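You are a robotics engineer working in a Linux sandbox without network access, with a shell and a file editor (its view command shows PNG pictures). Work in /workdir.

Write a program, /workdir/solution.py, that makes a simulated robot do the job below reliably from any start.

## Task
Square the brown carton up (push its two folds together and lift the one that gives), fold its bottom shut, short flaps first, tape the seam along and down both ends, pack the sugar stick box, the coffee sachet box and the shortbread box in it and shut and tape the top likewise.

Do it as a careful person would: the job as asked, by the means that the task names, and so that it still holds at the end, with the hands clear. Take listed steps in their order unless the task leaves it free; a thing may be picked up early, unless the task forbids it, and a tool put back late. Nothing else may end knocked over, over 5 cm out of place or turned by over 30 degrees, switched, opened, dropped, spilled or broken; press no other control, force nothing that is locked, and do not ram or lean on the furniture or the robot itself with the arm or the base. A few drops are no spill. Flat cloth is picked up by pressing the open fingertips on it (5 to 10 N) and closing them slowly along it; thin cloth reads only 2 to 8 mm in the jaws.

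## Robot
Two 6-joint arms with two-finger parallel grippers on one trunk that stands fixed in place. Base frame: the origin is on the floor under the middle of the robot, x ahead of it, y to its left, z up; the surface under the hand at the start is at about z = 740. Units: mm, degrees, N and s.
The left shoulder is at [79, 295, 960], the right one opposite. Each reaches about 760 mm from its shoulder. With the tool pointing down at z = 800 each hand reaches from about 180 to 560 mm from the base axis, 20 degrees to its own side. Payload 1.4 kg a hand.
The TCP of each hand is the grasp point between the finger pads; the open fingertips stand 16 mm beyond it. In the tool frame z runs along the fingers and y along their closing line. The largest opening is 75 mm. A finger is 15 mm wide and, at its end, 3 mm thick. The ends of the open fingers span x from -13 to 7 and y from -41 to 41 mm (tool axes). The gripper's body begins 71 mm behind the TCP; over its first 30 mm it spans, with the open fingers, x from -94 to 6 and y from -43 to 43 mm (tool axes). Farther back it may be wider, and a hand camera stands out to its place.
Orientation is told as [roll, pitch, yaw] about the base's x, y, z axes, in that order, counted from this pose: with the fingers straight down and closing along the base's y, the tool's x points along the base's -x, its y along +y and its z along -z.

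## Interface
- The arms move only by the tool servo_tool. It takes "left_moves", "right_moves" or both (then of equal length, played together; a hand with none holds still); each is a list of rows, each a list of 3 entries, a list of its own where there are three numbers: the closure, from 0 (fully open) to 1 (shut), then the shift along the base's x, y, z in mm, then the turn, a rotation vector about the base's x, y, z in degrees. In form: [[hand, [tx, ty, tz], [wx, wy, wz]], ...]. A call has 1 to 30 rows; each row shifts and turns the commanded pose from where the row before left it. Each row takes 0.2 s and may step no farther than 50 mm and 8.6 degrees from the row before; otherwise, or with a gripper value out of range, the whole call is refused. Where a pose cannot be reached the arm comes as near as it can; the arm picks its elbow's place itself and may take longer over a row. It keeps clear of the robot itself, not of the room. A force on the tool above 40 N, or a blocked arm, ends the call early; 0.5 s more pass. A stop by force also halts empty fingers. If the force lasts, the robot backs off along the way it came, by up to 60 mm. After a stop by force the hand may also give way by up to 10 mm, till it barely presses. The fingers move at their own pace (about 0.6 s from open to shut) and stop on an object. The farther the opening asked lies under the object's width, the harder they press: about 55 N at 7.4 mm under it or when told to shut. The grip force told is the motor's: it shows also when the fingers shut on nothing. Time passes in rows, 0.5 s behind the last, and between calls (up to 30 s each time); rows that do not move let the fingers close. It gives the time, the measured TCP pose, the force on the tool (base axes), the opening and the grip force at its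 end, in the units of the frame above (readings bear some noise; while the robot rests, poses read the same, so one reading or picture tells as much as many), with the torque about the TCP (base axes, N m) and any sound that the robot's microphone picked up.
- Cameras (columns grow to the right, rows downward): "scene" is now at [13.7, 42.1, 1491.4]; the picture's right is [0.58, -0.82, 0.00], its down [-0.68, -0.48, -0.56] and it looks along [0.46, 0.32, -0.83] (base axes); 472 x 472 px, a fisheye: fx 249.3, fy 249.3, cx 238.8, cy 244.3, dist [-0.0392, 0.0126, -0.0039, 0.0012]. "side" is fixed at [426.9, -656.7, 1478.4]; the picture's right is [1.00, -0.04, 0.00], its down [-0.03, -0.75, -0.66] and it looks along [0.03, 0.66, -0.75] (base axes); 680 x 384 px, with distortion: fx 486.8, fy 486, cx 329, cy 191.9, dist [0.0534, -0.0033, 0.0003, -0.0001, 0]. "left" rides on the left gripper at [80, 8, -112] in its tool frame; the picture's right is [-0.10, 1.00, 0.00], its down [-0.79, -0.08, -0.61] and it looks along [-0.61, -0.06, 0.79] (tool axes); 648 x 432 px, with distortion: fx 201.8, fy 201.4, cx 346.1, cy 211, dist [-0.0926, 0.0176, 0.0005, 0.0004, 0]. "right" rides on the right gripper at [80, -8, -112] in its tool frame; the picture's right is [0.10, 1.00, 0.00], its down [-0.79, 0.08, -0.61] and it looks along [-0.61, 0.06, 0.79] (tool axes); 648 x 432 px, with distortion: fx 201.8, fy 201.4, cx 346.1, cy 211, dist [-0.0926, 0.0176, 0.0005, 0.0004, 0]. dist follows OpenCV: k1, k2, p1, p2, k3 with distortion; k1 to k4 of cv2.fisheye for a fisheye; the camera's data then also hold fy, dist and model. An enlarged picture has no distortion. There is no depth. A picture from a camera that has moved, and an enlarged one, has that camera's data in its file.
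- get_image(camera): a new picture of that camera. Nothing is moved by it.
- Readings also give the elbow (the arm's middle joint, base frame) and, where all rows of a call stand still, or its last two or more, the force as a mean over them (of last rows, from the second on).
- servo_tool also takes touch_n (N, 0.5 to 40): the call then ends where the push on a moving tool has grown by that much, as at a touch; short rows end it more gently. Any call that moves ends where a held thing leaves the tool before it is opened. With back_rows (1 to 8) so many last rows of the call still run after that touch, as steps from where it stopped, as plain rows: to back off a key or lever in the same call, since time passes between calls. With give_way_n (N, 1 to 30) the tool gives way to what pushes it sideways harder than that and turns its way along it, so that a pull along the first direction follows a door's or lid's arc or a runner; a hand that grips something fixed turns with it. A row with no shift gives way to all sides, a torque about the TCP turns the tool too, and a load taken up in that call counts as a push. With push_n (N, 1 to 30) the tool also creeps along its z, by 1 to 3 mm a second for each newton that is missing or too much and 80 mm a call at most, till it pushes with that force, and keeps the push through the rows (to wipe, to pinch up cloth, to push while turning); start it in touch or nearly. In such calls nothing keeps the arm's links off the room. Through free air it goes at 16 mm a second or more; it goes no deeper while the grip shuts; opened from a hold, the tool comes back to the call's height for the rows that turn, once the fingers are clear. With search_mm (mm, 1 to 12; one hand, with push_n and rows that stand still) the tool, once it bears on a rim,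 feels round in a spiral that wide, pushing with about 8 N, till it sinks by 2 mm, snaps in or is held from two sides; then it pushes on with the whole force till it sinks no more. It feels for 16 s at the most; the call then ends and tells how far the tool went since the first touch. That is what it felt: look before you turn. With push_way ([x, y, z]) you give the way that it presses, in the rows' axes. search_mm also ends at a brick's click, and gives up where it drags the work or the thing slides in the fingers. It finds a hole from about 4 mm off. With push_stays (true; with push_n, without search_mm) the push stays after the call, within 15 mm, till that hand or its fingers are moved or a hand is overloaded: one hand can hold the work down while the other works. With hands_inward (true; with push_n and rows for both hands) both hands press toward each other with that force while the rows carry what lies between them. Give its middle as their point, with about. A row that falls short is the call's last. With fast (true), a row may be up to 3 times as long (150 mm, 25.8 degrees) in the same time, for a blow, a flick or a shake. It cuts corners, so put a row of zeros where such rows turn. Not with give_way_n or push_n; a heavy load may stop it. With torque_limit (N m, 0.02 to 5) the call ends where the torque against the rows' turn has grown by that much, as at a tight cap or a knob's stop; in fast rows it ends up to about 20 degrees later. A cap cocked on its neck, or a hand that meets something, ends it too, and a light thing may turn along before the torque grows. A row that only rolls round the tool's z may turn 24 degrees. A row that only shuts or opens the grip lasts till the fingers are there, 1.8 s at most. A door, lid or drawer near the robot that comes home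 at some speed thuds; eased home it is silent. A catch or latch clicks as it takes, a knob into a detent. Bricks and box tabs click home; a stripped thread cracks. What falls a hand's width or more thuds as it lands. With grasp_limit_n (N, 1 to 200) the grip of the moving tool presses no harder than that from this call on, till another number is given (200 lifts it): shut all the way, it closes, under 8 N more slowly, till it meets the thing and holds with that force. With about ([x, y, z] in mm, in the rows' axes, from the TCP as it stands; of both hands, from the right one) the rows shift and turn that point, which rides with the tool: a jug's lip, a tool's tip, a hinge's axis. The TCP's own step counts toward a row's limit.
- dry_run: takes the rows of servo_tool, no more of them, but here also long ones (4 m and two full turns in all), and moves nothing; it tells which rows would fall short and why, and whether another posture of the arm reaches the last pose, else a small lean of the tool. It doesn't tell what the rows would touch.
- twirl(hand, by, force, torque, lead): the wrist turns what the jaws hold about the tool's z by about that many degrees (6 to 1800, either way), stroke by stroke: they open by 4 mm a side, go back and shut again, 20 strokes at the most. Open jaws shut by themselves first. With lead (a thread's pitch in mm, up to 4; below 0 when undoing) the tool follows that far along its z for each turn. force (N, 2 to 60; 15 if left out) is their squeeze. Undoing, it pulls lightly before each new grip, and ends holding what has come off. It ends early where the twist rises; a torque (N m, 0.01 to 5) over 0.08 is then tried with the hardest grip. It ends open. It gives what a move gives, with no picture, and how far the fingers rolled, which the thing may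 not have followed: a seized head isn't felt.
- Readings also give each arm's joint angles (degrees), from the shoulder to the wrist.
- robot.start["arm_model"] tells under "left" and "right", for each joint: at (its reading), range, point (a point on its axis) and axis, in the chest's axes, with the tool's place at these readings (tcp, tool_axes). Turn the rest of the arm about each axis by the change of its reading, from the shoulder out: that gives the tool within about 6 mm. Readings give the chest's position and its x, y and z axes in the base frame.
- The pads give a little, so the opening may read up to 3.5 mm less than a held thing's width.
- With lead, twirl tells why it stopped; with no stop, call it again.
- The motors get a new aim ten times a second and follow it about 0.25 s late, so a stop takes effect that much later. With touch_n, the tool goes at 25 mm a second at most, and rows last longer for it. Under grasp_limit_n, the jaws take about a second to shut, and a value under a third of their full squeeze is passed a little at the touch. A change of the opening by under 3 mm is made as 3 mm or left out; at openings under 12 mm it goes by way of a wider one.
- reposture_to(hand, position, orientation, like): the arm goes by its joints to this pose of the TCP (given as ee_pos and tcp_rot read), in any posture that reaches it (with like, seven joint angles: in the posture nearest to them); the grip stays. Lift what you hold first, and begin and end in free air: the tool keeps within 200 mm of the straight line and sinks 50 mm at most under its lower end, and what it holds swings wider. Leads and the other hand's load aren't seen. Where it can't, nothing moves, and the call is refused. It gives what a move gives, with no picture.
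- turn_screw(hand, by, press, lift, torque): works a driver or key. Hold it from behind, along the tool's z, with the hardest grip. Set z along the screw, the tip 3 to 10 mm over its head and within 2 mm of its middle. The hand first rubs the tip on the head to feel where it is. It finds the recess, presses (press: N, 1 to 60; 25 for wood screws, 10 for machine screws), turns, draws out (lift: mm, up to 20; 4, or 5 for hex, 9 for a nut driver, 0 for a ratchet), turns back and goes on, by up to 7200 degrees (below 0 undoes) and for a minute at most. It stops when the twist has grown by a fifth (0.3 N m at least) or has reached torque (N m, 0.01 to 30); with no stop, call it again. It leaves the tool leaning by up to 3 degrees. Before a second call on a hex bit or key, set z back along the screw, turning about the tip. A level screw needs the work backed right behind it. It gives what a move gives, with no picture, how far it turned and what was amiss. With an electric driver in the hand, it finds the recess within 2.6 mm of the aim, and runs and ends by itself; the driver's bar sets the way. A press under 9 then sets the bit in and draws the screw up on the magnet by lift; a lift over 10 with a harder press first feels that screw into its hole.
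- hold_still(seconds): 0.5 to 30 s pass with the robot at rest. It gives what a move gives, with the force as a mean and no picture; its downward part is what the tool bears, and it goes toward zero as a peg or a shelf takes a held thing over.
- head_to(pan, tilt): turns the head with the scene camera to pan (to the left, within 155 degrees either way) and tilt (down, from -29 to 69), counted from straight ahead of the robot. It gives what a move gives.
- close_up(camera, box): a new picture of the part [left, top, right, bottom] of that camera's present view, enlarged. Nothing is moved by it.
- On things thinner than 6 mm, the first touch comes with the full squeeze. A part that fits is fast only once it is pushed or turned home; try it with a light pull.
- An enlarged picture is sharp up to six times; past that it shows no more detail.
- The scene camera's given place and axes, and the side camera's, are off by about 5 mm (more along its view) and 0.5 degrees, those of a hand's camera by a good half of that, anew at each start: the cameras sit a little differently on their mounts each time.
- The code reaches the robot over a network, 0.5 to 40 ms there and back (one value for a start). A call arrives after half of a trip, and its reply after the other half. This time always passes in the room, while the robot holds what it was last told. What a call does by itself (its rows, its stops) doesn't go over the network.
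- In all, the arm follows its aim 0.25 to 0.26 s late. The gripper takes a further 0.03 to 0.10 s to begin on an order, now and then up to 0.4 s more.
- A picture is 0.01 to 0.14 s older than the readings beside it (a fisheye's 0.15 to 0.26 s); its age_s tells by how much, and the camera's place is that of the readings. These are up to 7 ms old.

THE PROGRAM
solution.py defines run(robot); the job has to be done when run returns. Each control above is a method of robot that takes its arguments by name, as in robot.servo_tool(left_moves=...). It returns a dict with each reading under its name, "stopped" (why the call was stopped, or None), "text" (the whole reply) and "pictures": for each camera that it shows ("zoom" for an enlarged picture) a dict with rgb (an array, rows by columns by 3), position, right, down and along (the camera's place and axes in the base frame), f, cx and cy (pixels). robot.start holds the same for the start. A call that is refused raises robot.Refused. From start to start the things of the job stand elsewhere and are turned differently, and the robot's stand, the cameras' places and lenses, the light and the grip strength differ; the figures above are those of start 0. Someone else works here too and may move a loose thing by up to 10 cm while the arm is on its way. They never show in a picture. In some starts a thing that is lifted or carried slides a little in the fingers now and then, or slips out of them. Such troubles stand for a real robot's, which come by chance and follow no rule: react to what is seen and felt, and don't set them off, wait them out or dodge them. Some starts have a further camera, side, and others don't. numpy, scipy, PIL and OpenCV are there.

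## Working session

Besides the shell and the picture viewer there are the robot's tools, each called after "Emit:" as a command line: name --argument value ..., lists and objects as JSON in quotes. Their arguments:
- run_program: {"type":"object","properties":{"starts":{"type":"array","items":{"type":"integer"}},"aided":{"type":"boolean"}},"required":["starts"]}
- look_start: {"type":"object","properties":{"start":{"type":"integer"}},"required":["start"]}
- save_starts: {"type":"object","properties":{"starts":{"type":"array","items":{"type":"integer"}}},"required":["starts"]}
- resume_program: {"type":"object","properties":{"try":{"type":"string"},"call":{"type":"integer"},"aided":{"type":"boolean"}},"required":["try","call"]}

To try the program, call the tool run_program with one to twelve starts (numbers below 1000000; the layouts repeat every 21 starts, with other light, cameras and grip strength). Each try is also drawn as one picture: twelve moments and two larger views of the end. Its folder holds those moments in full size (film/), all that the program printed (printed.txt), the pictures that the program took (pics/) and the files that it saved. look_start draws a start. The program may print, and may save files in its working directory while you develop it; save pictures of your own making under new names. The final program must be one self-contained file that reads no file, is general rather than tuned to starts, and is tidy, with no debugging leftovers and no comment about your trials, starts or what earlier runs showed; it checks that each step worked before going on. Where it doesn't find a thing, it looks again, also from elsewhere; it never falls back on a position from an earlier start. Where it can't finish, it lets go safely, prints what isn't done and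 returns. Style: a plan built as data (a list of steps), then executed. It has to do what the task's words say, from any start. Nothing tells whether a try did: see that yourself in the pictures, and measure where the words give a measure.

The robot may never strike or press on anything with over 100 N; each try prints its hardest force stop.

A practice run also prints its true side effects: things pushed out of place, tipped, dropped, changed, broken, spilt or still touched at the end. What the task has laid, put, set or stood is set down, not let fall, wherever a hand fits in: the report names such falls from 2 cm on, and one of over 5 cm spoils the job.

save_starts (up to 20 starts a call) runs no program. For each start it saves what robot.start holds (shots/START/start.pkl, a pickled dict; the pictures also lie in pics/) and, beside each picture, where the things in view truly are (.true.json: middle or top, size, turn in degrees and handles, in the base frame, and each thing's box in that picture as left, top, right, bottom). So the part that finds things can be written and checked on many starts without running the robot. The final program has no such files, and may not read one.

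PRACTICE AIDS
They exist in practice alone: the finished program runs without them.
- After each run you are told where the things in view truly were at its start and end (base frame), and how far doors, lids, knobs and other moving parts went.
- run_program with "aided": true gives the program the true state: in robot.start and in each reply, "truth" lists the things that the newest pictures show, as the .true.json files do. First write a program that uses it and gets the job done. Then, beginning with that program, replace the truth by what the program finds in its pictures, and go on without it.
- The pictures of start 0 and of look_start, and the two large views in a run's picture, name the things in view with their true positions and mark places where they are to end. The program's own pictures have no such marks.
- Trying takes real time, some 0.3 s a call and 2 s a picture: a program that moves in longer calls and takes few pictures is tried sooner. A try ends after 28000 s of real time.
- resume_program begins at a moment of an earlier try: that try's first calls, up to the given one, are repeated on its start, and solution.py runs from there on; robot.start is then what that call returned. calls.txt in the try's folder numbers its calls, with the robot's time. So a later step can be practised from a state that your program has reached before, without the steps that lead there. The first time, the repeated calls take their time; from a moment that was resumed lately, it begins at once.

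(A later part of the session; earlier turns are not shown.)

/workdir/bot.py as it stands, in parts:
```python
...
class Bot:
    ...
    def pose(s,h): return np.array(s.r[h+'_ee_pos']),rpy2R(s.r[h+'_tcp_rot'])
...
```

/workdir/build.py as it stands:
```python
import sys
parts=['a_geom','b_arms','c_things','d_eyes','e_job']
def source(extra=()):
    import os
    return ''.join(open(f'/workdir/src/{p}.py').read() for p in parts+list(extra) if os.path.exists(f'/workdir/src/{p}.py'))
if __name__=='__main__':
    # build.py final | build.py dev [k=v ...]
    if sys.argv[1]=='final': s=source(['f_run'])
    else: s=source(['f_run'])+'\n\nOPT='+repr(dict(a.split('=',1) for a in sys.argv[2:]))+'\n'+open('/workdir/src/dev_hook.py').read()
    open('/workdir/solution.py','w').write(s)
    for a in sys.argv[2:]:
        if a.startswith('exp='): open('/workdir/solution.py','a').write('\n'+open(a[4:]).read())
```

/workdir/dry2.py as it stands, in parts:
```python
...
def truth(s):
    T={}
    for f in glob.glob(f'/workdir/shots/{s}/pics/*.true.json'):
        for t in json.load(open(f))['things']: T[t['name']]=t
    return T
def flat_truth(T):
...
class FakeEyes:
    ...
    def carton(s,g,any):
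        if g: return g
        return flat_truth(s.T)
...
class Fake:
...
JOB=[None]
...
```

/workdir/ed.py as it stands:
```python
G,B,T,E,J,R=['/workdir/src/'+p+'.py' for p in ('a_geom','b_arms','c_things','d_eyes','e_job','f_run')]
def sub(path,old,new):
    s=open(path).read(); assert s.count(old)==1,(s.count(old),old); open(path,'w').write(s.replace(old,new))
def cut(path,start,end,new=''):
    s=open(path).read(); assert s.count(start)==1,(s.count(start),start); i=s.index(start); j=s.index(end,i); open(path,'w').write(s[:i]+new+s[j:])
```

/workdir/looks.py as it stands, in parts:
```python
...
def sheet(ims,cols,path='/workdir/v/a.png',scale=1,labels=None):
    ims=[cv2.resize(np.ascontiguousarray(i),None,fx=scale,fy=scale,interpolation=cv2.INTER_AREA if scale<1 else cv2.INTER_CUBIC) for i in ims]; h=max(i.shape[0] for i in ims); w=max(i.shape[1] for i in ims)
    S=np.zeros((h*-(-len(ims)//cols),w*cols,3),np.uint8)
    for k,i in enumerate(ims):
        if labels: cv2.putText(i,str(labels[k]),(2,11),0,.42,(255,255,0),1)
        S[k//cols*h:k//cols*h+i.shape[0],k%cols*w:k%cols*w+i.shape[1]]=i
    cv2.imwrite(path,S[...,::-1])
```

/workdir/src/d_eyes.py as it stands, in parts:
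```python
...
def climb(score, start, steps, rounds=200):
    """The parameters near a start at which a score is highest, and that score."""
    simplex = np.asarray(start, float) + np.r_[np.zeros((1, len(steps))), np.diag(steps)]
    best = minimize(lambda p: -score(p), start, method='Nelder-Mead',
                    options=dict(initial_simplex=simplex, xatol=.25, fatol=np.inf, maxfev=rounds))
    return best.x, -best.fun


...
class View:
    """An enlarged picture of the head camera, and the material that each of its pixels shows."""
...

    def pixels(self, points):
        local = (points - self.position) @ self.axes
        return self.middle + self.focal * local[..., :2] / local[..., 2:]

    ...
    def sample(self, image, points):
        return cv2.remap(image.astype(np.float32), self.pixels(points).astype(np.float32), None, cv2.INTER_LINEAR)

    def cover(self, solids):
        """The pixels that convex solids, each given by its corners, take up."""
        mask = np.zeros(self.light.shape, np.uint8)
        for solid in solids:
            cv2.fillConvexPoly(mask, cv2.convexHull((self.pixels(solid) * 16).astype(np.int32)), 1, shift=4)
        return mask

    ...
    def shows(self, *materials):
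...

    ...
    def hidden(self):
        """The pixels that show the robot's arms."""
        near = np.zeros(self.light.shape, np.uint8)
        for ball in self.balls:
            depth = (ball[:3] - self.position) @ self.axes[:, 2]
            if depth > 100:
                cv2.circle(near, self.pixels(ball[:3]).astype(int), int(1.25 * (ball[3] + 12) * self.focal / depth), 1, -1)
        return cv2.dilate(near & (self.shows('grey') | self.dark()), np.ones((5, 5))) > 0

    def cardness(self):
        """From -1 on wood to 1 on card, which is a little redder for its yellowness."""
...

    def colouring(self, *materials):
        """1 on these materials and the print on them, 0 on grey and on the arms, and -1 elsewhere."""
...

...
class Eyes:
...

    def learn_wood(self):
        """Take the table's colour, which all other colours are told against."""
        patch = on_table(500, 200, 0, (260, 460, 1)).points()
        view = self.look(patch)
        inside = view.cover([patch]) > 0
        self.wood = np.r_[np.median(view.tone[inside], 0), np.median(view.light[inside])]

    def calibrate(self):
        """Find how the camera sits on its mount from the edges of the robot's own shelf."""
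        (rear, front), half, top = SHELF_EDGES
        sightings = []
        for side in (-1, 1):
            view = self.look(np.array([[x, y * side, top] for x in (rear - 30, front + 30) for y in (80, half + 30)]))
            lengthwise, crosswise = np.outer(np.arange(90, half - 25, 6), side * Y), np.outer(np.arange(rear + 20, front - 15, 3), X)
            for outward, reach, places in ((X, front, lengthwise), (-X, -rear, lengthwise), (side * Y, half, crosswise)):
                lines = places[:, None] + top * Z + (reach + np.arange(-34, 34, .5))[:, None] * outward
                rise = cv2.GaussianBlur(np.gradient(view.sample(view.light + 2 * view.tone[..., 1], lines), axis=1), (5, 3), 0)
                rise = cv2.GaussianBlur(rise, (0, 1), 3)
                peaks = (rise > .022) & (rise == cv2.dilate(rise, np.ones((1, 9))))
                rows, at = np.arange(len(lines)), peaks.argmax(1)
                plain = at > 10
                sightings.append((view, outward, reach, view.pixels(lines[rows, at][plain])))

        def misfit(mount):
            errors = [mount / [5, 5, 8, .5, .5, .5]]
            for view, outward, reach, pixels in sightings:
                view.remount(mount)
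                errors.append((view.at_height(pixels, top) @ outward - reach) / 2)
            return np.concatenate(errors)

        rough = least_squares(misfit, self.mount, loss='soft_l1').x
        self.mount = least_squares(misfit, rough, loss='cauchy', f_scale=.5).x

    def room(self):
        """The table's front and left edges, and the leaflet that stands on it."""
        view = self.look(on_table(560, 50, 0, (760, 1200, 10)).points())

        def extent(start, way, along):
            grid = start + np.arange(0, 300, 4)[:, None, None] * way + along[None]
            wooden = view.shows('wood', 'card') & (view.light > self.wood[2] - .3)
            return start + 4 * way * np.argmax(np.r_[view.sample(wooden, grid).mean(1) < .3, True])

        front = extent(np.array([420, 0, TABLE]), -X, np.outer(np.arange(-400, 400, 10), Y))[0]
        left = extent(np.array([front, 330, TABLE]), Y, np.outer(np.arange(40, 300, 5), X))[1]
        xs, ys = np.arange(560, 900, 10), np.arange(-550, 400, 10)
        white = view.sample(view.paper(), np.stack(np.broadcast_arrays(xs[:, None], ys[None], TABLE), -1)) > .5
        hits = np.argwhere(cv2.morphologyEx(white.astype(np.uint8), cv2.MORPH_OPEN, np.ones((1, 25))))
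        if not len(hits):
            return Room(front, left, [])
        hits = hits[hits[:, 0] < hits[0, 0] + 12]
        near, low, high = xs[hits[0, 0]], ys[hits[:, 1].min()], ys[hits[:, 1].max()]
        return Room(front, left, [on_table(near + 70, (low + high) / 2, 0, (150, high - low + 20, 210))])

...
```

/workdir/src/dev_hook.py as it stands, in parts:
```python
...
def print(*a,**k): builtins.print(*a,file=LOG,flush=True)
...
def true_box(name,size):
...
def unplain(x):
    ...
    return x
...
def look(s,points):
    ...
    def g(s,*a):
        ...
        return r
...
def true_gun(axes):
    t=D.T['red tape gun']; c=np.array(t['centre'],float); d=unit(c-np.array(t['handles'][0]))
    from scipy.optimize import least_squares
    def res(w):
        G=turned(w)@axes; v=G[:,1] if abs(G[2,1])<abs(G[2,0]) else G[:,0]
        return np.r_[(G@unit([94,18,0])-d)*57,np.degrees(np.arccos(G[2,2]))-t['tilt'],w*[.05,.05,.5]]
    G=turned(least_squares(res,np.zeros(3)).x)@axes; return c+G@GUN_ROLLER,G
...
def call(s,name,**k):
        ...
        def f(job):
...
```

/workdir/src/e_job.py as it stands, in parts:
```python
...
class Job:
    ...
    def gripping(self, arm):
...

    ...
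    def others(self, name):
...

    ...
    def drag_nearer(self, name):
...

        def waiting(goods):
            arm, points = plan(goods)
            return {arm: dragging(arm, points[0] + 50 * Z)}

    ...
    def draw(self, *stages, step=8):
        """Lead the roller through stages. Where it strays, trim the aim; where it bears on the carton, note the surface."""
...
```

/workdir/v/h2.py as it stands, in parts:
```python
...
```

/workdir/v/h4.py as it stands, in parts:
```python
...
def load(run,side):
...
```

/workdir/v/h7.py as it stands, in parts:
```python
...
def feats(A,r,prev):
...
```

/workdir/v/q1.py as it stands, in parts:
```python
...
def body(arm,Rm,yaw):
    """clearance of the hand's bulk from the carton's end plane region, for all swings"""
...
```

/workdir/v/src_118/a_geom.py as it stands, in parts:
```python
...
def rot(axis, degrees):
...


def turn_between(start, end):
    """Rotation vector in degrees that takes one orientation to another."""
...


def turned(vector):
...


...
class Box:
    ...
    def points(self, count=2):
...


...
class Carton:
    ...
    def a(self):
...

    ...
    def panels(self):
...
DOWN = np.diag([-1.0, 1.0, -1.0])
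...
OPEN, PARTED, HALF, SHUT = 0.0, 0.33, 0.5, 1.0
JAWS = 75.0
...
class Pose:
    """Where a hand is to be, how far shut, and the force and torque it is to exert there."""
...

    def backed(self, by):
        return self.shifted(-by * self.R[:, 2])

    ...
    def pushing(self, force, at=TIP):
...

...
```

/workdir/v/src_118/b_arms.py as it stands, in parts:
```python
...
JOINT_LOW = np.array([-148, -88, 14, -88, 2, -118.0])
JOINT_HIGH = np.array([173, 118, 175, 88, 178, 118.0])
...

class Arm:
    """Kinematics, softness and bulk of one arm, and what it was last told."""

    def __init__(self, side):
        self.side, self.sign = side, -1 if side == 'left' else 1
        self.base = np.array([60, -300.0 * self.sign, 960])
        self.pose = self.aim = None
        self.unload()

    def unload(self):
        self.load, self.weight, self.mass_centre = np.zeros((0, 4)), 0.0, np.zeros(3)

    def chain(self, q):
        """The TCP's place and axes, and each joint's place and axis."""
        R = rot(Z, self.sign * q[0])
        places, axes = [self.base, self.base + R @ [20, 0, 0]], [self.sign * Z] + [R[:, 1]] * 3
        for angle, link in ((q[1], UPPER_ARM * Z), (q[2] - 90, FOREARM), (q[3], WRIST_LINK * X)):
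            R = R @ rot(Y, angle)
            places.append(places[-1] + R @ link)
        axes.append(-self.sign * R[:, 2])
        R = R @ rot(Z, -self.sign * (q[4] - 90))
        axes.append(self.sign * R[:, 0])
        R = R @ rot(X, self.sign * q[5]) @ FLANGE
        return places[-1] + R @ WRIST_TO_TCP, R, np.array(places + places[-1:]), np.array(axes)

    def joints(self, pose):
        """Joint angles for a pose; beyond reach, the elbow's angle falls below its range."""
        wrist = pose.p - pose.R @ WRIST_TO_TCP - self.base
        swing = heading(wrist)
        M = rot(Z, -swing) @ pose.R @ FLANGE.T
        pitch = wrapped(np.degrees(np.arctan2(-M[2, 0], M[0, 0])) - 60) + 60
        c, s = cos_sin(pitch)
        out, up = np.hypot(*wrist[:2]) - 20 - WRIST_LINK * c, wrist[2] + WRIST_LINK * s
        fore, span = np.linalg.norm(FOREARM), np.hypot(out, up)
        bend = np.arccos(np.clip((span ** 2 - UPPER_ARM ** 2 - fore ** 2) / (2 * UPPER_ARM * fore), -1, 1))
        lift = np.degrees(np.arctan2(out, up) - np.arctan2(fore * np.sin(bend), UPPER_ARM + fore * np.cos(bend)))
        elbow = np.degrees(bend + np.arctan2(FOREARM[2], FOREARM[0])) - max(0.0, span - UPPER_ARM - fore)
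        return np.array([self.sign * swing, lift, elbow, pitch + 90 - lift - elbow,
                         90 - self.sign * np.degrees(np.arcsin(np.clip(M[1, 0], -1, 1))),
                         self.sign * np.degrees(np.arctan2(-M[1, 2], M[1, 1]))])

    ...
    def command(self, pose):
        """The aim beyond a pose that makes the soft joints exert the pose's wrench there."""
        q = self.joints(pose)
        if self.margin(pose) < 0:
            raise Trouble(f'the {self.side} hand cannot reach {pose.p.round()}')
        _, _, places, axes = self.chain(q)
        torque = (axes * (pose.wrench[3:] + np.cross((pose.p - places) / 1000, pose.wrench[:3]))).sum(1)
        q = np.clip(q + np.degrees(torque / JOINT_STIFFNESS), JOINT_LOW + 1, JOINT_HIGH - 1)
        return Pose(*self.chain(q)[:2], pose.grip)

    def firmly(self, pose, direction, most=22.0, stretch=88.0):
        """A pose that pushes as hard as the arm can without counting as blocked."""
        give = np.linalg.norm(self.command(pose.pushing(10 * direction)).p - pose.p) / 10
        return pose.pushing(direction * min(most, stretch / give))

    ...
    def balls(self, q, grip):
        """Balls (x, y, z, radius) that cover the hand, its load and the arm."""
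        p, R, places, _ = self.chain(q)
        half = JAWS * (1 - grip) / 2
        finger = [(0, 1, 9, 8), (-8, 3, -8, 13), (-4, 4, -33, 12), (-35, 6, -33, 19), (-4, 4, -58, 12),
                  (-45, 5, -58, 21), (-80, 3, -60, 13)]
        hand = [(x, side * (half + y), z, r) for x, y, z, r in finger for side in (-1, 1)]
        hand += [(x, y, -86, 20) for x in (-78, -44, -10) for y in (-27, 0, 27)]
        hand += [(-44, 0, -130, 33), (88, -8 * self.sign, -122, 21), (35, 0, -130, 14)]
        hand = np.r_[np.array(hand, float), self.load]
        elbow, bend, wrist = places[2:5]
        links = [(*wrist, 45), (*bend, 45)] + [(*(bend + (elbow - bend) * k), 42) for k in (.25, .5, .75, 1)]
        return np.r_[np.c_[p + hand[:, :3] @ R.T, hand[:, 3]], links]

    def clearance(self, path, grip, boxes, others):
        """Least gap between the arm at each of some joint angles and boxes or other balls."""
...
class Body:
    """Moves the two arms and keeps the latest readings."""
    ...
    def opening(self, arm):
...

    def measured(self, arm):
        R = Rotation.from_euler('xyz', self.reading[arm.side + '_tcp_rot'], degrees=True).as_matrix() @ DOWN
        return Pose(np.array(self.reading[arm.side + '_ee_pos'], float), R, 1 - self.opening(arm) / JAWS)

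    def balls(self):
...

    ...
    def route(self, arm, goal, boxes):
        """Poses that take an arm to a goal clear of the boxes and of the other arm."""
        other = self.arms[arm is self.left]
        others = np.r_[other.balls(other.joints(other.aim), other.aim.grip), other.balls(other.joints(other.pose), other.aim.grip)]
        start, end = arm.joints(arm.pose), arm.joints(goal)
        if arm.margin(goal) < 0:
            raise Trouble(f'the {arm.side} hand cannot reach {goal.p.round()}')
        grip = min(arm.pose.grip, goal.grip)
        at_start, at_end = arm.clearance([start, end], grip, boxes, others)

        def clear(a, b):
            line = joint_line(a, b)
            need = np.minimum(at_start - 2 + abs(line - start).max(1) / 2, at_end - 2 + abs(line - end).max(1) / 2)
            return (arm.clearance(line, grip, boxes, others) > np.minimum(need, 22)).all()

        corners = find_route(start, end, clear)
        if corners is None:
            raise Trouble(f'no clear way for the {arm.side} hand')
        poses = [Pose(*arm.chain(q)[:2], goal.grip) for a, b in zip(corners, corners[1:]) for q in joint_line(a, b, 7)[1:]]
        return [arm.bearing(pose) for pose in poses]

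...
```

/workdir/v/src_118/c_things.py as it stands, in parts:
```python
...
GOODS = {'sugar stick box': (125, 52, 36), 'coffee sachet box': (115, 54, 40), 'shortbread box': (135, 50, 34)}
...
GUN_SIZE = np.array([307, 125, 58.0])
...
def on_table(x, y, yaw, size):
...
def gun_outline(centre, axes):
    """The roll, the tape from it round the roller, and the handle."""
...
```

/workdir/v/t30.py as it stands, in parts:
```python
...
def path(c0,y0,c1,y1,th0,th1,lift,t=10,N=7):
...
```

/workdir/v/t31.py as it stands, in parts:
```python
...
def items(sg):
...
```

```bash
cd /workdir && cat > v/h8.py <<'EOF'
import sys; sys.path.insert(0,'/workdir'); sys.path.insert(0,'/workdir/v')
from h7 import *
DATA=[]
for run in sys.argv[1:]:
    for side in ('left','right'):
        A,R=load(run,side)
        if run=='125_start11' and side=='left': R=R+load('126_start11','left')[1][1::4]
        F=[feats(A,r,r['q']) for r in R]; Y_=np.array([np.r_[r['t'].p-r['m'].p,turn_between(r['m'].R,r['t'].R)] for r in R])
        DATA.append(dict(F={k:np.concatenate([f[k] for f in F]) for k in F[0]},Y=Y_,q=np.array([r['q'] for r in R]),p=np.array([r['m'].p for r in R]),s=np.sqrt((Y_[:,3:]**2).sum(1).mean())/5))
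def K(d,h,spec):
    n=len(d['Y']); out=np.diag(np.tile([h['np']**2]*3+[h['nr']**2]*3,n)); S=d['s']**2; one=np.ones((6,6))
    for k in spec.get('lin',''): out=out+(S if k!='t' else S)*h[k]**2*d['F'][k]@d['F'][k].T
    out=out+.1*d['F']['t']@d['F']['t'].T+.03*d['F']['r']@d['F']['r'].T
    q=d['q']/np.array([h['l%d'%j] for j in range(6)]) if 'ard' in spec else d['q']/h['l']/[1,1,1,1,1,2]; rb=np.exp(-.5*((q[:,None]-q)**2).sum(2))
    if 'J' in spec: out=out+S*h['J']**2*np.kron(rb,one)*(d['F']['o']@d['F']['o'].T)/9
    if 'own' in spec:
        for j in range(6): x=d['q'][:,j]/h['lo']; out=out+S*h['own']**2*np.kron(np.exp(-.5*(x[:,None]-x)**2),one)*np.outer(d['F']['o'][:,j],d['F']['o'][:,j])/9
    if 'I' in spec: out=out+S*np.kron(rb,np.diag([h['Ip']**2]*3+[h['Ir']**2]*3))
    if 'P' in spec: x=d['p']/h['lp']; out=out+S*np.kron(np.exp(-.5*((x[:,None]-x)**2).sum(2)),np.diag([h['Pp']**2]*3+[h['Pr']**2]*3))
    return out
H0=dict(np=2,nr=.4,o=1,t=1,B=1,g=.5,L=.5,A=.5,p=.5,r=.5,l=60,J=1,own=1,lo=40,Ip=5,Ir=1,lp=200,Pp=5,Pr=1,**{'l%d'%j:60 for j in range(6)})
def test(spec):
    keys=['np','nr']+list(spec.get('lin',''))+((['l%d'%j for j in range(6)] if 'ard' in spec else ['l']) if 'J' in spec or 'I' in spec else [])+['J']*('J' in spec)+['own','lo']*('own' in spec)+['Ip','Ir']*('I' in spec)+['lp','Pp','Pr']*('P' in spec)
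    hh=lambda x:dict(H0,**{k:H0[k]*np.exp(v) for k,v in zip(keys,x)})
    def nll(x):
        t=0
        for d in DATA: k=K(d,hh(x),spec); y=d['Y'].ravel(); t+=.5*y@np.linalg.solve(k,y)+.5*np.linalg.slogdet(k)[1]
        return t+.1*x@x
    r=minimize(nll,np.zeros(len(keys)),method='L-BFGS-B'); h=hh(r.x); out=[]
    for d in DATA:
        Ki=np.linalg.inv(K(d,h,spec)); a=Ki@d['Y'].ravel(); e=np.array([np.linalg.solve(Ki[6*i:6*i+6,6*i:6*i+6],a[6*i:6*i+6]) for i in range(16)])
        out.append('%.1f/%.2f'%(np.sqrt((e[:,:3]**2).sum(1).mean()),np.sqrt((e[:,3:]**2).sum(1).mean())))
    print(spec,round(r.fun),*out,{k:float('%.2g'%h[k]) for k in keys},flush=True)
for spec in (dict(lin='otB'),dict(lin='o',J=1),dict(lin='o',own=1),dict(lin='o',I=1),dict(lin='o',P=1),dict(lin='ot',I=1),dict(lin='ot',P=1),dict(lin='otB',J=1),dict(lin='ot',I=1,ard=1),dict(lin='otgLAB',I=1,J=1,P=1)): test(spec)
EOF
OMP_NUM_THREADS=1 python3 v/h8.py 125_start12 125_start11 125_start10 | tr -d "'"
```

```text
{lin: otB} 583 4.6/0.83 6.1/1.09 5.9/1.59 3.5/0.60 1.6/0.47 6.6/1.41 {np: 2.5, nr: 0.57, o: 0.63, t: 0.32, B: 0.84}
{lin: o, J: 1} 597 5.1/0.94 6.1/0.94 6.0/1.26 3.6/0.58 1.6/0.39 7.9/1.16 {np: 2.5, nr: 0.45, o: 0.24, l: 210.0, J: 1.9}
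{lin: o, own: 1} 638 5.5/1.00 6.3/1.00 7.2/1.72 3.5/0.62 1.6/0.45 7.3/1.32 {np: 2.8, nr: 0.58, o: 0.63, own: 0.71, lo: 67.0}
{lin: o, I: 1} 510 4.8/0.84 5.6/0.93 5.6/1.13 3.5/0.60 1.6/0.38 7.3/1.17 {np: 1.6, nr: 0.3, o: 0.57, l: 62.0, Ip: 4.7, Ir: 0.9}
{lin: o, P: 1} 539 4.7/0.88 5.9/1.02 5.7/1.27 3.4/0.57 1.5/0.41 6.8/1.33 {np: 2.1, nr: 0.46, o: 0.57, lp: 320.0, Pp: 5.9, Pr: 0.73}
{lin: ot, I: 1} 510 4.8/0.84 5.5/0.93 5.6/1.12 3.5/0.60 1.6/0.38 7.3/1.16 {np: 1.6, nr: 0.3, o: 0.57, t: 0.27, l: 63.0, Ip: 4.6, Ir: 0.9}
{lin: ot, P: 1} 536 4.8/0.88 5.7/1.01 5.7/1.27 3.4/0.57 1.5/0.41 6.8/1.33 {np: 2.1, nr: 0.46, o: 0.58, t: 0.38, lp: 300.0, Pp: 5.9, Pr: 0.72}
{lin: otB, J: 1} 559 4.6/0.84 5.9/0.98 5.5/1.33 3.5/0.58 1.5/0.42 7.2/1.22 {np: 2.4, nr: 0.47, o: 0.47, t: 0.31, B: 0.72, l: 250.0, J: 1.2}
{lin: ot, I: 1, ard: 1} 505 4.8/0.86 5.5/0.91 5.3/1.11 3.5/0.60 1.6/0.37 7.3/1.08 {np: 1.5, nr: 0.29, o: 0.57, t: 0.27, l0: 41.0, l1: 70.0, l2: 70.0, l3: 48.0, l4: 86.0, l5: 130.0, Ip: 4.6, Ir: 0.86}
{lin: otgLAB, I: 1, J: 1, P: 1} 479 4.3/0.82 5.8/0.92 5.5/1.22 3.5/0.58 1.4/0.36 6.8/1.25 {np: 1.3, nr: 0.24, o: 0.56, t: 0.39, g: 0.21, L: 0.097, A: 0.091, B: 0.3, l: 24.0, J: 0.024, Ip: 2.1, Ir: 0.42, lp: 570.0, Pp: 5.7, Pr: 0.74}
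```

```bash
cd /workdir && cat > v/t1.py <<'EOF'
import sys; sys.path.insert(0,'/workdir')
import dry2
from dry2 import *
dry2.CHECK=False
Q={}
_m=Body.move
def mv(s,paths,**k):
    f=sys._getframe(1); names=[]
    while f:
        if f.f_code.co_filename=='sol' and f.f_code.co_name not in('go','move','together','settle','draw','bring_roller','shut_on_flap','take_flap','bend','leave_flap','crease'): names.append(f.f_code.co_name)
        f=f.f_back
    if names and names[0] not in('travel','park'):
        fl='F' if JOB[0].carton and JOB[0].carton.floored else ''
        for a,p in paths.items(): Q.setdefault((a.side,'<'.join(names[:2])+fl),[]).extend([np.r_[a.joints(x),x.p] for x in p])
    _m(s,paths,**k)
Body.move=mv; dry2.show=lambda:None
for S in (1,11): run(S,99,True)
for k in sorted(Q):
    q=np.array(Q[k]); print(k[0][0],k[1][:36].ljust(36),' '.join('%d..%d'%(a,b) for a,b in zip(q.min(0)[:6],q.max(0)[:6])),'z %d..%d'%(q[:,8].min(),q[:,8].max()))
import pickle; pickle.dump(Q,open('v/Q.pkl','wb'))
EOF
python3 v/t1.py
```

```text
   tips 1.9 2.8
   tips 1.9 2.8
    carry coffee sachet box [489.  90.] -> [525. 100.] -45
   tips 1.9 2.8
   tips 1.9 2.8
l fingertips<hold_flaps_shut           45..52 12..15 101..106 18..23 90..106 8..13 z 947..947
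l fingertips<hold_flaps_shutF          45..52 20..22 113..117 0..4 90..106 8..13 z 863..863
l fold_left_flap                       29..57 1..28 84..104 11..52 77..120 -4..18 z 887..1039
l fold_left_flapF                      29..57 5..36 98..120 -6..33 77..120 -4..18 z 803..955
l fold_long_flaps                      27..65 -21..17 130..142 -52..-3 76..138 -57..0 z 954..1019
l fold_long_flapsF                     27..65 -11..37 138..153 -72..-28 76..138 -57..0 z 870..934
l fold_right_flap                      34..68 -21..13 127..148 -59..-3 62..114 8..62 z 954..1019
l fold_right_flapF                     34..68 -6..36 137..160 -82..-27 62..114 8..62 z 870..934
l hook_flap<stand_up                   44..81 1..20 107..152 -47..-8 84..119 -61..-48 z 905..1056
l lay_down                             38..53 -1..9 124..139 -13..8 66..77 -51..-40 z 870..948
l push_flap<fold_left_flap             45..57 8..28 83..94 33..48 92..120 3..18 z 885..1005
l push_flap<fold_left_flapF            45..57 11..35 98..110 16..30 92..120 3..18 z 801..921
l push_flap<fold_right_flap            63..63 0..0 127..127 -13..-13 109..109 8..8 z 993..993
l push_flap<fold_right_flapF           63..63 11..11 137..137 -35..-35 109..109 8..8 z 908..908
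l push_flap<hold_flaps_shut            41..46 8..11 100..108 15..26 88..92 10..13 z 945..995
l push_flap<hold_flaps_shutF           41..46 13..19 114..119 -3..7 88..92 10..13 z 861..911
l push_flap<press_front_flap           36..36 -7..-7 133..133 -14..-14 91..91 0..0 z 993..993
l push_flap<press_front_flapF          36..36 5..5 144..144 -38..-38 91..91 0..0 z 908..908
l put_in<packF                         44..45 52..68 29..36 53..66 88..94 0..4 z 844..967
l raise_fold<square_up                 24..30 43..46 101..108 6..12 64..66 39..45 z 755..755
l set_box_down<put_box                 21..21 47..51 75..78 29..36 81..81 -21..-21 z 769..817
l set_box_down<put_inF                 43..46 64..78 24..39 44..56 84..98 -1..6 z 776..837
l slide_carton                         41..56 47..53 75..87 19..29 91..91 -52..-52 z 771..811
l square_up                            17..30 23..46 101..112 6..30 61..66 31..45 z 755..855
l stand_up                             31..52 0..16 84..105 -3..21 81..94 -54..-4 z 994..1070
l stand_upF                            31..71 4..41 98..120 -39..4 81..151 -68..-4 z 909..1005
l take_box<put_inF                     8..29 7..58 59..135 13..54 68..108 -86..58 z 766..842
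l take_box<tidy_goods                  23..23 43..49 75..81 36..48 71..71 -54..-54 z 772..842
l take_handle<fold_left_flap           32..33 1..15 99..105 10..18 81..83 -5..-4 z 994..1034
l take_handle<fold_left_flapF          32..33 6..21 110..119 -7..-1 81..83 -5..-4 z 909..949
l take_handle<stand_upF                73..82 51..55 98..107 -69..-64 153..162 -90..-90 z 915..915
l tape_seam                            12..49 -4..30 78..117 21..42 43..98 -11..12 z 942..977
l tape_seamF                           12..49 2..37 90..131 1..25 43..98 -11..12 z 858..893
r fold_left_flap                       9..22 17..30 62..91 30..63 68..91 -33..-30 z 981..1043
r fold_left_flapF                      9..22 22..31 85..105 11..43 68..91 -33..-30 z 897..959
r fold_right_flap                      15..26 16..35 49..89 32..76 78..89 -101..-31 z 945..1033
r fold_right_flapF                     15..26 16..37 70..103 14..58 78..89 -101..-31 z 861..949
r hold_flaps_shut                      7..10 21..23 76..80 58..66 50..51 -66..-63 z 974..1008
r hold_flaps_shutF                     7..10 22..27 94..95 40..48 50..51 -66..-63 z 890..924
r lay_down                             -6..-3 34..50 68..84 23..44 34..38 2..17 z 869..947
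r leave_gun<move_gun                   -33..-33 36..45 89..94 39..53 50..50 -88..-88 z 769..849
r leave_gun<move_gunF                  -30..-30 50..57 67..72 20..33 61..61 -40..-40 z 769..849
r leave_gun<rest_gun                   -35..-35 37..45 88..94 40..53 75..75 89..89 z 771..851
r leave_gun<rest_gunF                  -35..-35 37..45 88..94 40..53 75..75 89..89 z 771..851
r lift_gun                             -35..4 -5..57 32..107 9..55 25..75 -27..89 z 809..1153
r lift_gunF                            -35..4 -4..55 55..124 -10..55 25..75 -27..89 z 809..1069
r move_gun<lay_gun_ready               -33..-30 43..55 72..94 22..41 50..61 -88..-40 z 769..784
r move_gun<put_gun_backF               -33..-30 43..57 72..93 20..41 50..61 -88..-40 z 769..784
r press_front_flap<fold_long_flaps     10..10 24..24 85..85 51..51 51..51 -63..-63 z 945..945
r press_front_flap<fold_long_flapsF    10..10 29..29 98..98 34..34 51..51 -63..-63 z 861..861
r push_flap<fold_left_flap             22..22 17..17 91..91 30..30 91..91 -33..-33 z 981..981
r push_flap<fold_left_flapF            22..22 22..22 105..105 11..11 91..91 -33..-33 z 897..897
r push_flap<fold_right_flap            19..26 33..41 46..71 58..67 80..83 -105..-76 z 933..1003
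r push_flap<fold_right_flapF           19..26 34..38 70..84 41..46 80..83 -105..-76 z 849..919
r push_flap<hold_flaps_shut            10..10 24..24 85..85 51..51 51..51 -63..-63 z 945..945
r push_flap<hold_flaps_shutF           10..10 29..29 98..98 34..34 51..51 -63..-63 z 861..861
r push_flap<press_front_flap           7..10 21..24 79..85 51..64 50..51 -66..-63 z 945..996
r push_flap<press_front_flapF          7..10 22..29 95..98 34..45 50..51 -66..-63 z 861..912
r raise_fold<square_up                 -10..14 7..52 70..112 34..60 91..95 -20..4 z 793..919
r rest_gun                             -35..-35 43..45 93..94 40..43 75..75 89..89 z 771..794
r rest_gunF                            -35..-35 43..45 93..94 40..43 75..75 89..89 z 771..794
r slide_carton                         -2..8 16..34 113..141 -5..13 91..92 -51..-50 z 771..811
r square_up                            -16..43 7..59 67..113 33..54 93..142 -26..40 z 756..966
r take_gun<lift_gun                    -38..-35 38..46 89..94 39..52 75..75 86..89 z 769..836
r take_gun<lift_gunF                   -38..-35 38..46 89..94 39..52 75..75 86..89 z 769..836
r take_gun<move_gun                    -34..-30 46..57 72..80 20..25 59..61 -44..-40 z 769..822
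r take_gun<move_gunF                   -40..-33 40..45 88..94 39..55 50..50 -96..-88 z 769..822
r tape_seam                            -6..89 -21..52 25..142 -36..43 26..135 -46..-5 z 1012..1140
r tape_seamF                           -6..89 -17..50 60..150 -62..17 26..135 -46..-5 z 928..1056
```

```bash
cd /workdir && cp -r src v/src_122
cat ed.py; cat > v/p1.py <<'EOF'
"""choose calibration postures"""
import sys; sys.path.insert(0,'/workdir')
from dry2 import *
import pickle
Q=pickle.load(open('v/Q.pkl','rb')); rng=np.random.default_rng(0)
LAY=[]
for S in range(21):
    T=truth(S); c=flat_truth(T); P=Box(c.centre,rot(Z,c.yaw),np.array([410,270,0])).points(2)[::2]; pts=[P,(P+P[[1,3,0,2]])/2]
    for k in GOODS: pts.append(on_table(*T[k]['centre'][:2],T[k]['yaw'],GOODS[k]).points(2)[[1,7]])
    pts.append(np.array([[480,-480,769],[580,-470,769.]])); LAY.append(np.concatenate(pts))
def cam(A,q):
    p,R,_,_=A.chain(q); s=-A.sign; return p,p+R@[80,8*s,-112],R@np.array([[-.1*s,1,0],[-.79,-.08*s,-.61],[-.61,-.06*s,.79]]).T
def seen(A,q,P):
    p,c,M=cam(A,q); L=(P-c)@M; u=L[:,:2]/np.maximum(L[:,2:],1)
    return (L[:,2]>60)&(abs(u[:,0])<1.3)&(u[:,1]>-.92)&((u[:,1]<.05)|((abs(u[:,0])>.75)&(u[:,1]<.9))),p,c,M,L
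def cov(A,q,P):
    ok,p,c,M,L=seen(A,q,P); I=np.diag([1/900]*3+[1/100]*3)
    for x,l in zip(P[ok],L[ok]):
        D=np.array([[1,0,-l[0]/l[2]],[0,1,-l[1]/l[2]]])@M.T@np.c_[np.eye(3),np.cross(np.eye(3),x-p).T*np.pi/180]; I=I+D.T@D/(2**2+(l[2]/200)**2)
    return np.linalg.inv(I)
def bestroll(A,q,P): return max(range(-100,101,20),key=lambda r:seen(A,np.r_[q[:5],r],P)[0].sum()-abs(r)/300)
def jac(A,q): p,M,pl,ax=A.chain(q); return np.r_[np.cross(ax,p-pl).T*np.pi/180,ax.T]
def kern(A,Q1,Q2):
    J1,J2=[np.concatenate([jac(A,q) for q in x]) for x in (Q1,Q2)]; d=(Q1[:,None]-Q2)/[45,65,65,50,80,130]
    return 3*J1@J2.T+np.kron(np.exp(-.5*(d**2).sum(2)),np.diag([25]*3+[.8]*3))
for side in ('left','right'):
    A=Arm(side); Wk=[]
    for k,v in Q.items():
        if k[0]==side and not k[1].startswith(('lift_gun','leave_gun','rest_gun')):
            v=np.array(v)[:,:6]; Wk+=list(v[np.linspace(0,len(v)-1,6 if 'tape' in k[1] or 'push' in k[1] else 3).astype(int)])
    Wk=np.array(Wk); C=[]
    while len(C)<400:
        q=np.round((Wk[rng.integers(len(Wk))]+rng.normal(size=6)*[6,10,10,14,10,0])/5)*5
        if (q<JOINT_LOW+12).any() or (q>JOINT_HIGH-12).any(): continue
        covs=[];ok=True
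        for P in LAY[len(C)%3::3]:
            qq=np.r_[q[:5],bestroll(A,q,P)]; B=A.balls(qq,OPEN)
            if (B[:,2]-B[:,3]).min()<850 or (B[:,0]+B[:,3]).max()>620 or A.clearance([qq],OPEN,[],np.array([[0,0,0,0]]))[0]<30: ok=False;break
            covs.append(cov(A,qq,P))
        if ok and np.sqrt(np.trace(np.mean(covs,0)[:3,:3]))<5: C.append((qq,np.mean(covs,0)))
    Cq=np.array([c[0] for c in C]); All=np.r_[Wk,Cq]; Kk=kern(A,All,All); n=len(Wk); pos=np.array([6*i+j for i in range(n) for j in range(3)]); chosen=[]
    for it in range(16):
        def gain(i): s=slice(6*(n+i),6*(n+i)+6); X_=Kk[pos][:,s] if 0 else Kk[s][:,pos]; return np.trace(X_.T@np.linalg.solve(Kk[s,s]+C[i][1],X_)) if 0 else (X_*np.linalg.solve(Kk[s,s]+C[i][1],X_)).sum()
        i=max(range(len(C)),key=gain); s=slice(6*(n+i),6*(n+i)+6); Kk=Kk-Kk[:,s]@np.linalg.solve(Kk[s,s]+C[i][1],Kk[s]); chosen.append(i)
        v=Kk[pos,pos].reshape(-1,3).sum(1); print(side,it+1,Cq[i].astype(int).tolist(),'meas %.1f'%np.sqrt(np.trace(C[i][1][:3,:3])),'rms %.1f max %.1f'%(np.sqrt(v.mean()),np.sqrt(v.max())))
EOF
time python3 v/p1.py
```

```text
G,B,T,E,J,R=['/workdir/src/'+p+'.py' for p in ('a_geom','b_arms','c_things','d_eyes','e_job','f_run')]
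def sub(path,old,new):
    s=open(path).read(); assert s.count(old)==1,(s.count(old),old); open(path,'w').write(s.replace(old,new))
def cut(path,start,end,new=''):
    s=open(path).read(); assert s.count(start)==1,(s.count(start),start); i=s.index(start); j=s.index(end,i); open(path,'w').write(s[:i]+new+s[j:])
left 1 [45, 20, 110, 15, 95, 20] meas 3.2 rms 7.4 max 12.0
left 2 [40, 5, 140, -20, 95, -20] meas 3.4 rms 6.4 max 11.4
left 3 [25, 40, 70, 50, 75, 0] meas 3.5 rms 5.4 max 10.6
left 4 [70, 0, 135, -5, 125, 20] meas 3.9 rms 5.0 max 10.3
left 5 [60, 20, 100, 45, 125, 40] meas 3.0 rms 4.7 max 10.1
left 6 [15, 15, 115, 20, 60, 0] meas 2.9 rms 4.4 max 10.0
left 7 [45, 60, 30, 65, 100, 20] meas 4.6 rms 4.2 max 9.8
left 8 [75, 15, 135, -40, 110, 60] meas 4.8 rms 4.0 max 9.4
left 9 [30, -5, 150, -25, 90, 0] meas 3.2 rms 3.9 max 9.3
left 10 [55, 20, 100, 20, 105, -100] meas 4.7 rms 3.7 max 9.2
left 11 [40, -15, 130, 25, 85, 0] meas 4.0 rms 3.6 max 9.1
left 12 [40, 25, 105, 10, 85, 0] meas 4.3 rms 3.5 max 9.1
left 13 [40, -15, 160, -35, 70, 60] meas 4.1 rms 3.5 max 9.1
left 14 [10, 35, 85, 35, 65, -40] meas 3.6 rms 3.4 max 9.1
left 15 [20, 20, 100, 30, 45, 60] meas 4.6 rms 3.4 max 9.0
left 16 [30, 15, 130, -20, 90, 0] meas 3.5 rms 3.3 max 9.0
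right 1 [15, 35, 85, 35, 65, -40] meas 4.6 rms 7.5 max 11.3
right 2 [-25, 35, 80, 50, 65, -60] meas 4.0 rms 6.5 max 10.7
right 3 [15, 15, 110, 35, 95, -20] meas 3.9 rms 5.9 max 10.4
right 4 [35, 45, 65, 75, 70, -80] meas 4.6 rms 5.4 max 10.3
right 5 [20, 30, 100, 5, 65, -60] meas 4.9 rms 5.1 max 10.0
right 6 [5, 30, 90, 60, 50, -80] meas 4.1 rms 4.8 max 10.0
right 7 [-25, 45, 75, 35, 45, -60] meas 4.7 rms 4.6 max 9.9
right 8 [70, 5, 145, -30, 135, 80] meas 4.1 rms 4.4 max 8.0
right 9 [10, 35, 85, 45, 40, 100] meas 4.8 rms 4.2 max 7.9
right 10 [15, 15, 120, 10, 60, -40] meas 4.4 rms 4.1 max 7.9
right 11 [5, 20, 110, 45, 45, -80] meas 3.9 rms 4.0 max 7.9
right 12 [-40, 25, 105, 45, 40, -80] meas 3.3 rms 4.0 max 7.9
right 13 [30, 25, 85, 55, 105, 0] meas 4.4 rms 3.9 max 7.9
right 14 [0, 30, 90, 55, 75, 0] meas 3.4 rms 3.8 max 7.9
right 15 [15, 45, 70, 45, 50, -80] meas 4.5 rms 3.8 max 7.9
right 16 [35, 30, 95, 15, 75, -60] meas 4.2 rms 3.7 max 7.8
real	0m48.281s
user	0m49.027s
sys	0m0.602s
```

```bash
cd /workdir && cat > v/ed5.py <<'EOF'
import sys; sys.path.insert(0,'/workdir')
from ed import *
cut(B,'class Arm:','    def unload','''def likeness(q, others):
    """How alike the errors of an arm are at some joint angles and at others."""
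    return np.exp(-.5 * (((q - others) / [45, 65, 65, 50, 80, 130]) ** 2).sum(-1))


class Arm:
    """Kinematics, errors, softness and bulk of one arm, and what it was last told."""

    def __init__(self, side):
        self.side, self.sign = side, -1 if side == 'left' else 1
        self.base = np.array([60, -300.0 * self.sign, 960])
        self.pose = self.aim = None
        self.offsets, self.postures, self.bumps = np.zeros(6), np.zeros((1, 6)), np.zeros((1, 6))
        self.unload()

''')
sub(B,'''"""The TCP's place and axes, and each joint's place and axis."""''','''"""The TCP's place and axes as they are read, and each joint's place and axis."""''')
cut(B,'    def joints(self, pose):','        wrist = pose.p','''    def jacobian(self, q):
        """The TCP's shift and turn for a degree of each joint."""
        p, _, places, axes = self.chain(q)
        return np.c_[np.radians(np.cross(axes, p - places)), axes].T

    def learn(self, postures, errors, spreads):
        """Model the hand's errors, measured at some postures, as offsets of the joints and a smooth rest."""
        self.postures, rest = np.array(postures), np.repeat([25, .8], 3)
        J = np.concatenate([self.jacobian(q) for q in postures])
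        spread = 3 * J @ J.T + np.kron(likeness(self.postures[:, None], self.postures), np.diag(rest)) + block_diag(*spreads)
        weights = np.linalg.solve(spread, np.ravel(errors))
        self.offsets, self.bumps = 3 * J.T @ weights, weights.reshape(-1, 6) * rest

    def error(self, q):
        """The shift and turn from where the hand is read to where it truly is."""
        return self.jacobian(q) @ self.offsets + likeness(q, self.postures) @ self.bumps

    def pose_at(self, q, grip):
        return Pose(*self.chain(q)[:2], grip).moved(self.error(q))

    def joints(self, pose):
        """Joint angles that truly give a pose."""
        q = self.inverse(pose)
        for _ in range(2):
            q = self.inverse(pose.moved(-self.error(q)))
        return q

    def inverse(self, pose):
        """Joint angles at which a pose is read; beyond reach, the elbow's angle falls below its range."""
''')
cut(B,'        _, _, places, axes = self.chain(q)\n        torque','        q = np.clip','''        torque = np.r_[np.degrees(pose.wrench[:3]) / 1000, pose.wrench[3:]] @ self.jacobian(q)
''')
sub(B,'self.command(pose.pushing(10 * direction)).p - pose.p)','self.command(pose.pushing(10 * direction)).p - self.command(pose).p)')
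sub(B,'''        p, R, places, _ = self.chain(q)
        half''','''        pose, places = self.pose_at(q, grip), self.chain(q)[2]
        half''')
sub(B,'np.c_[p + hand[:, :3] @ R.T, hand[:, 3]]','np.c_[pose.p + hand[:, :3] @ pose.R.T, hand[:, 3]]')
cut(B,'    def measured(self, arm):','    def wait','''    def read(self, arm):
        R = Rotation.from_euler('xyz', self.reading[arm.side + '_tcp_rot'], degrees=True).as_matrix() @ DOWN
        return Pose(np.array(self.reading[arm.side + '_ee_pos'], float), R, 1 - self.opening(arm) / JAWS)

    def measured(self, arm):
        hand = self.read(arm)
        return hand.moved(arm.error(arm.inverse(hand)))

    def balls(self):
        return np.concatenate([arm.balls(arm.inverse(self.read(arm)), self.read(arm).grip) for arm in self.arms])

    def resync(self, arm, grip):
        grip = float(np.clip(grip, 0, 1))
        arm.pose, arm.aim = self.measured(arm).gripping(grip), self.read(arm).gripping(grip)

''')
sub(B,'other.balls(other.joints(other.aim), other.aim.grip)','other.balls(other.inverse(other.aim), other.aim.grip)')
sub(B,'[Pose(*arm.chain(q)[:2], goal.grip) for a, b','[arm.pose_at(q, goal.grip) for a, b')
sub(G,'''    def backed(self, by):''','''    def moved(self, twist):
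        return replace(self, p=self.p + twist[:3], R=turned(twist[3:]) @ self.R)

    def backed(self, by):''')
sub(G,'from scipy.optimize','from scipy.linalg import block_diag\nfrom scipy.optimize')
sub(E,'            if depth > 100:','            if depth > 40:')
sub(E,'''    def room(self):''','''    def hand_error(self, arm, solids):
        """How far a hand lies from its reading, told from where its camera sees known solids, and the covariance of that."""
        picture = self.body.call('get_image', camera=arm.side)['pictures'][arm.side]
        lens = np.array([[picture['f'], 0, picture['cx']], [0, picture['fy'], picture['cy']], [0, 0, 1]])
        maps = cv2.initUndistortRectifyMap(lens, np.array(picture['dist']), None, np.array([[300, 0, 420], [0, 300, 300], [0, 0, 1.0]]),
                                           (840, 600), cv2.CV_32F)
        view = View(dict(picture, rgb=cv2.remap(picture['rgb'], *maps, cv2.INTER_CUBIC), f=300, cx=420, cy=300), np.zeros(6))
        hand, (position, axes) = self.body.read(arm), view.given
        solids = [solid for solid in solids if ((solid - position) @ axes[:, 2]).min() > 50]
        ring = cv2.inRange(cv2.distanceTransform(1 - view.cover(solids), cv2.DIST_L2, 3), 15, 60) > 0
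        if not ring.any():
            return None
        view.take_wood(ring & (view.light > np.percentile(view.light[ring], 80) - .4))
        view.hidden = cv2.dilate(np.uint8(view.light < view.wood[2] - .8) & view.shows('grey', 'wood'), np.ones((7, 7))) > 0
        evidence = np.max([view.cardness(), *[view.colouring(colour) for colour in ('blue', 'green', 'red', 'orange')]], 0) * ~view.hidden

        def seen_with(error):
            view.position, view.axes = hand.p + error[:3] + turned(error[3:]) @ (position - hand.p), turned(error[3:]) @ axes
            return view

        points = np.unique(np.concatenate(solids) // 60, axis=0) * 60 + [30, 30, 0]
        points = points[view.sample(~view.hidden, points[None])[0] > .5]
        slopes = np.array([(seen_with(step).pixels(points) - seen_with(0 * step).pixels(points)).ravel() for step in np.eye(6)])
        spread = np.linalg.inv(slopes @ slopes.T / 16 + np.diag(np.repeat([30.0, 10], 3) ** -2))
        scale, best = np.linalg.cholesky(spread), np.zeros(6)
        for step in (24, 12, 5, 2):
            best, total = climb(lambda p: seen_with(scale @ p).total(evidence, solids), best, np.full(6, step), 300)
        plain = total > .5 * view.total(1.0 * ~view.hidden, solids) and np.linalg.norm((scale @ best)[:3]) < 50
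        return (scale @ best, spread) if plain else None

    def room(self):''')
sub(E,'''    def pixels(self, points):''','''    def take_wood(self, mask):
        """Take the table's colour, which all other colours are told against."""
        self.wood = np.r_[np.median(self.tone[mask], 0), np.median(self.light[mask])]
        return self.wood

    def pixels(self, points):''')
cut(E,'''    def learn_wood(self):''','    def calibrate','''    def learn_wood(self):
        patch = on_table(500, 200, 0, (260, 460, 1)).points()
        view = self.look(patch)
        self.wood = view.take_wood(view.cover([patch]) > 0)

''')
EOF
python3 v/ed5.py; cat > v/h9.py <<'EOF'
import sys; sys.path.insert(0,'/workdir'); sys.path.insert(0,'/workdir/v')
from h4 import *
for run in sys.argv[1:]:
    d=pickle.load(open(f'runs/{run}/hand.pkl','rb')); c,G,g=[unplain(d[k]) for k in('carton','goods','gun')]
    S=[b.points() for b in c.panels()+list(G.values())]+gun_outline(g.centre,g.axes)
    for side in ('left','right'):
        A,R=load(run,side); out=[]; t0=time.time()
        for s,r in zip([s for s in d['shots'] if s['side']==side],R):
            b=Body(Fake()); b.reading=s['reading']; b.call=lambda *a,**k:{'pictures':{side:dict({k:np.array(v) if isinstance(v,list) else v for k,v in s['pic'].items()},rgb=cv2.imdecode(s['png'],1))}}
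            e=RealEyes(b).hand_error(A,S)
            if e is None: print('none'); continue
            out.append(np.r_[e[0]-np.r_[r['t'].p-r['m'].p,turn_between(r['m'].R,r['t'].R)],np.sqrt(np.trace(e[1][:3,:3]))])
        out=np.array(out); print(run,side,'diff mean',out.mean(0),'sd',out.std(0),'max',np.linalg.norm(out[:,:3],axis=1).max().round(1),'%.1fs'%((time.time()-t0)/16))
EOF
python3 v/h9.py 125_start12 125_start11 125_start10 | sed 's/  */ /g;s/\. / /g;s/\.\]/]/g;s/\[ /[/g'
```

```text
none
125_start12 left diff mean [5.3 -0.4 -6.4 0.9 -0.5 -0.1 5.4] sd [8.5 9.1 6.8 3.2 1.6 0.8 1.8] max 38.9 0.4s
125_start12 right diff mean [8.7 -1.9 -0.6 0.5 0.7 -0.3 7 ] sd [5.9 4.5 4.8 0.9 1.2 0.5 3.1] max 25.3 0.3s
125_start11 left diff mean [9.3 4.8 -2.6 -0.6 2.1 -0.5 5.5] sd [5.8 2.6 5.3 0.8 1.8 0.3 1.5] max 22.2 0.4s
125_start11 right diff mean [-1.2 3.5 -1.7 -0 -0.4 0 5.2] sd [3.6 6.2 2.1 0.8 0.8 0.4 1.6] max 18.6 0.3s
125_start10 left diff mean [-0.2 3 -6.6 -0.6 -1.2 -0.3 5.5] sd [2.6 2.2 3.9 0.2 0.5 0.2 2.1] max 17.7 0.3s
125_start10 right diff mean [1.7 -2 -2.6 0.6 0.1 -0 5.3] sd [5 5.4 4 0.9 1.3 0.5 1.9] max 17.0 0.4s
```

```bash
cd /workdir && cat > v/h9.py <<'EOF'
import sys; sys.path.insert(0,'/workdir'); sys.path.insert(0,'/workdir/v')
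from h4 import *
import os
ims=[]
_tot=View.total
def tot(s,e,S): D.v=s; D.e=e if e.min()<0 else D.e; return _tot(s,e,S)
View.total=tot
for run in sys.argv[1:]:
    d=pickle.load(open(f'runs/{run}/hand.pkl','rb')); c,G,g=[unplain(d[k]) for k in('carton','goods','gun')]
    T={}
    for s in d['shots']: T.update(s['T'])
    D.T=T; tc=flat_truth({('brown carton '+k):v for k,v in T.items()}); tG={k:true_box(k,GOODS[k]) for k in GOODS}; tg=true_box('red tape gun',GUN_SIZE)
    print('things err',np.array([c.x-tc.x,c.y-tc.y,c.yaw-tc.yaw]),*[(G[k].centre-tG[k].centre)[:2] for k in G],(g.centre-tg.centre)[:2])
    if os.environ.get('TRUE'): c,G,g=tc,tG,tg
    S=[b.points() for b in c.panels()+list(G.values())]+gun_outline(g.centre,g.axes)
    for side in ('left','right'):
        A,R=load(run,side); out=[]; t0=time.time()
        for s,r in zip([s for s in d['shots'] if s['side']==side],R):
            b=Body(Fake()); b.reading=s['reading']; b.call=lambda *a,**k:{'pictures':{side:dict({k:np.array(v) if isinstance(v,list) else v for k,v in s['pic'].items()},rgb=cv2.imdecode(s['png'],1))}}
            e=RealEyes(b).hand_error(A,S)
            if e is None: print('none'); continue
            out.append(np.r_[e[0]-np.r_[r['t'].p-r['m'].p,turn_between(r['m'].R,r['t'].R)],np.sqrt(np.trace(e[1][:3,:3]))])
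            ims.append((np.linalg.norm(out[-1][:3]),draw(np.dstack([np.clip(128+127*D.e,0,255)]*3).astype(np.uint8),D.v,[x for x in S if ((x-D.v.position)@D.v.axes[:,2]).min()>50],(255,0,0))))
        out=np.array(out); print(run,side,'diff mean',out.mean(0),'sd',out.std(0),'max',np.linalg.norm(out[:,:3],axis=1).max().round(1),'%.1fs'%((time.time()-t0)/16))
ims.sort(key=lambda x:-x[0]); sheet([i[1] for i in ims[:8]],4,scale=.45,labels=[round(i[0]) for i in ims[:8]])
EOF
TRUE=1 python3 v/h9.py 125_start12 125_start11 125_start10 | sed 's/  */ /g;s/\. / /g;s/\.\]/]/g;s/\[ /[/g'
```

```text
things err [4.8 -0.3 -0.4] [4.5 2.5] [3.9 -0.4] [3.5 0.5] [2.7 0.6]
none
125_start12 left diff mean [-0.2 -1.8 -6.5 1 -0.7 0.1 4.8] sd [7.5 9 6.6 3.2 1.4 0.7 1.7] max 35.0 0.4s
125_start12 right diff mean [5.2 -2.2 -0.7 0.3 0.9 0.1 5.9] sd [8 4.7 5.3 0.7 1.6 0.5 2.7] max 23.2 0.4s
things err [1.7 3.5 0.5] [2.6 3.5] [2.3 2.6] [1 2.2] [1.6 3.9]
125_start11 left diff mean [7.8 1.4 -1.7 -0.4 2.2 -0.5 5.5] sd [5.1 1.8 4.9 0.7 1.5 0.3 1.5] max 18.9 0.4s
125_start11 right diff mean [-3.1 1.3 -0.8 -0.2 -0.4 -0.1 4.9] sd [2.5 5.8 1.8 0.8 0.6 0.2 1.6] max 16.1 0.4s
things err [2.6 0.1 -0.5] [2.8 -0.5] [0.4 -0.8] [0.5 -1.4] [0.5 3.3]
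125_start10 left diff mean [-2.3 1.7 -4.2 -0.2 -0.9 -0.2 5.4] sd [2.7 2.5 3.3 0.4 0.7 0.3 2.1] max 12.1 0.4s
125_start10 right diff mean [2 -1.9 -0.2 0.4 0.8 0.2 5.6] sd [5.7 6.2 3.8 1 1.4 0.4 2 ] max 17.4 0.4s
```

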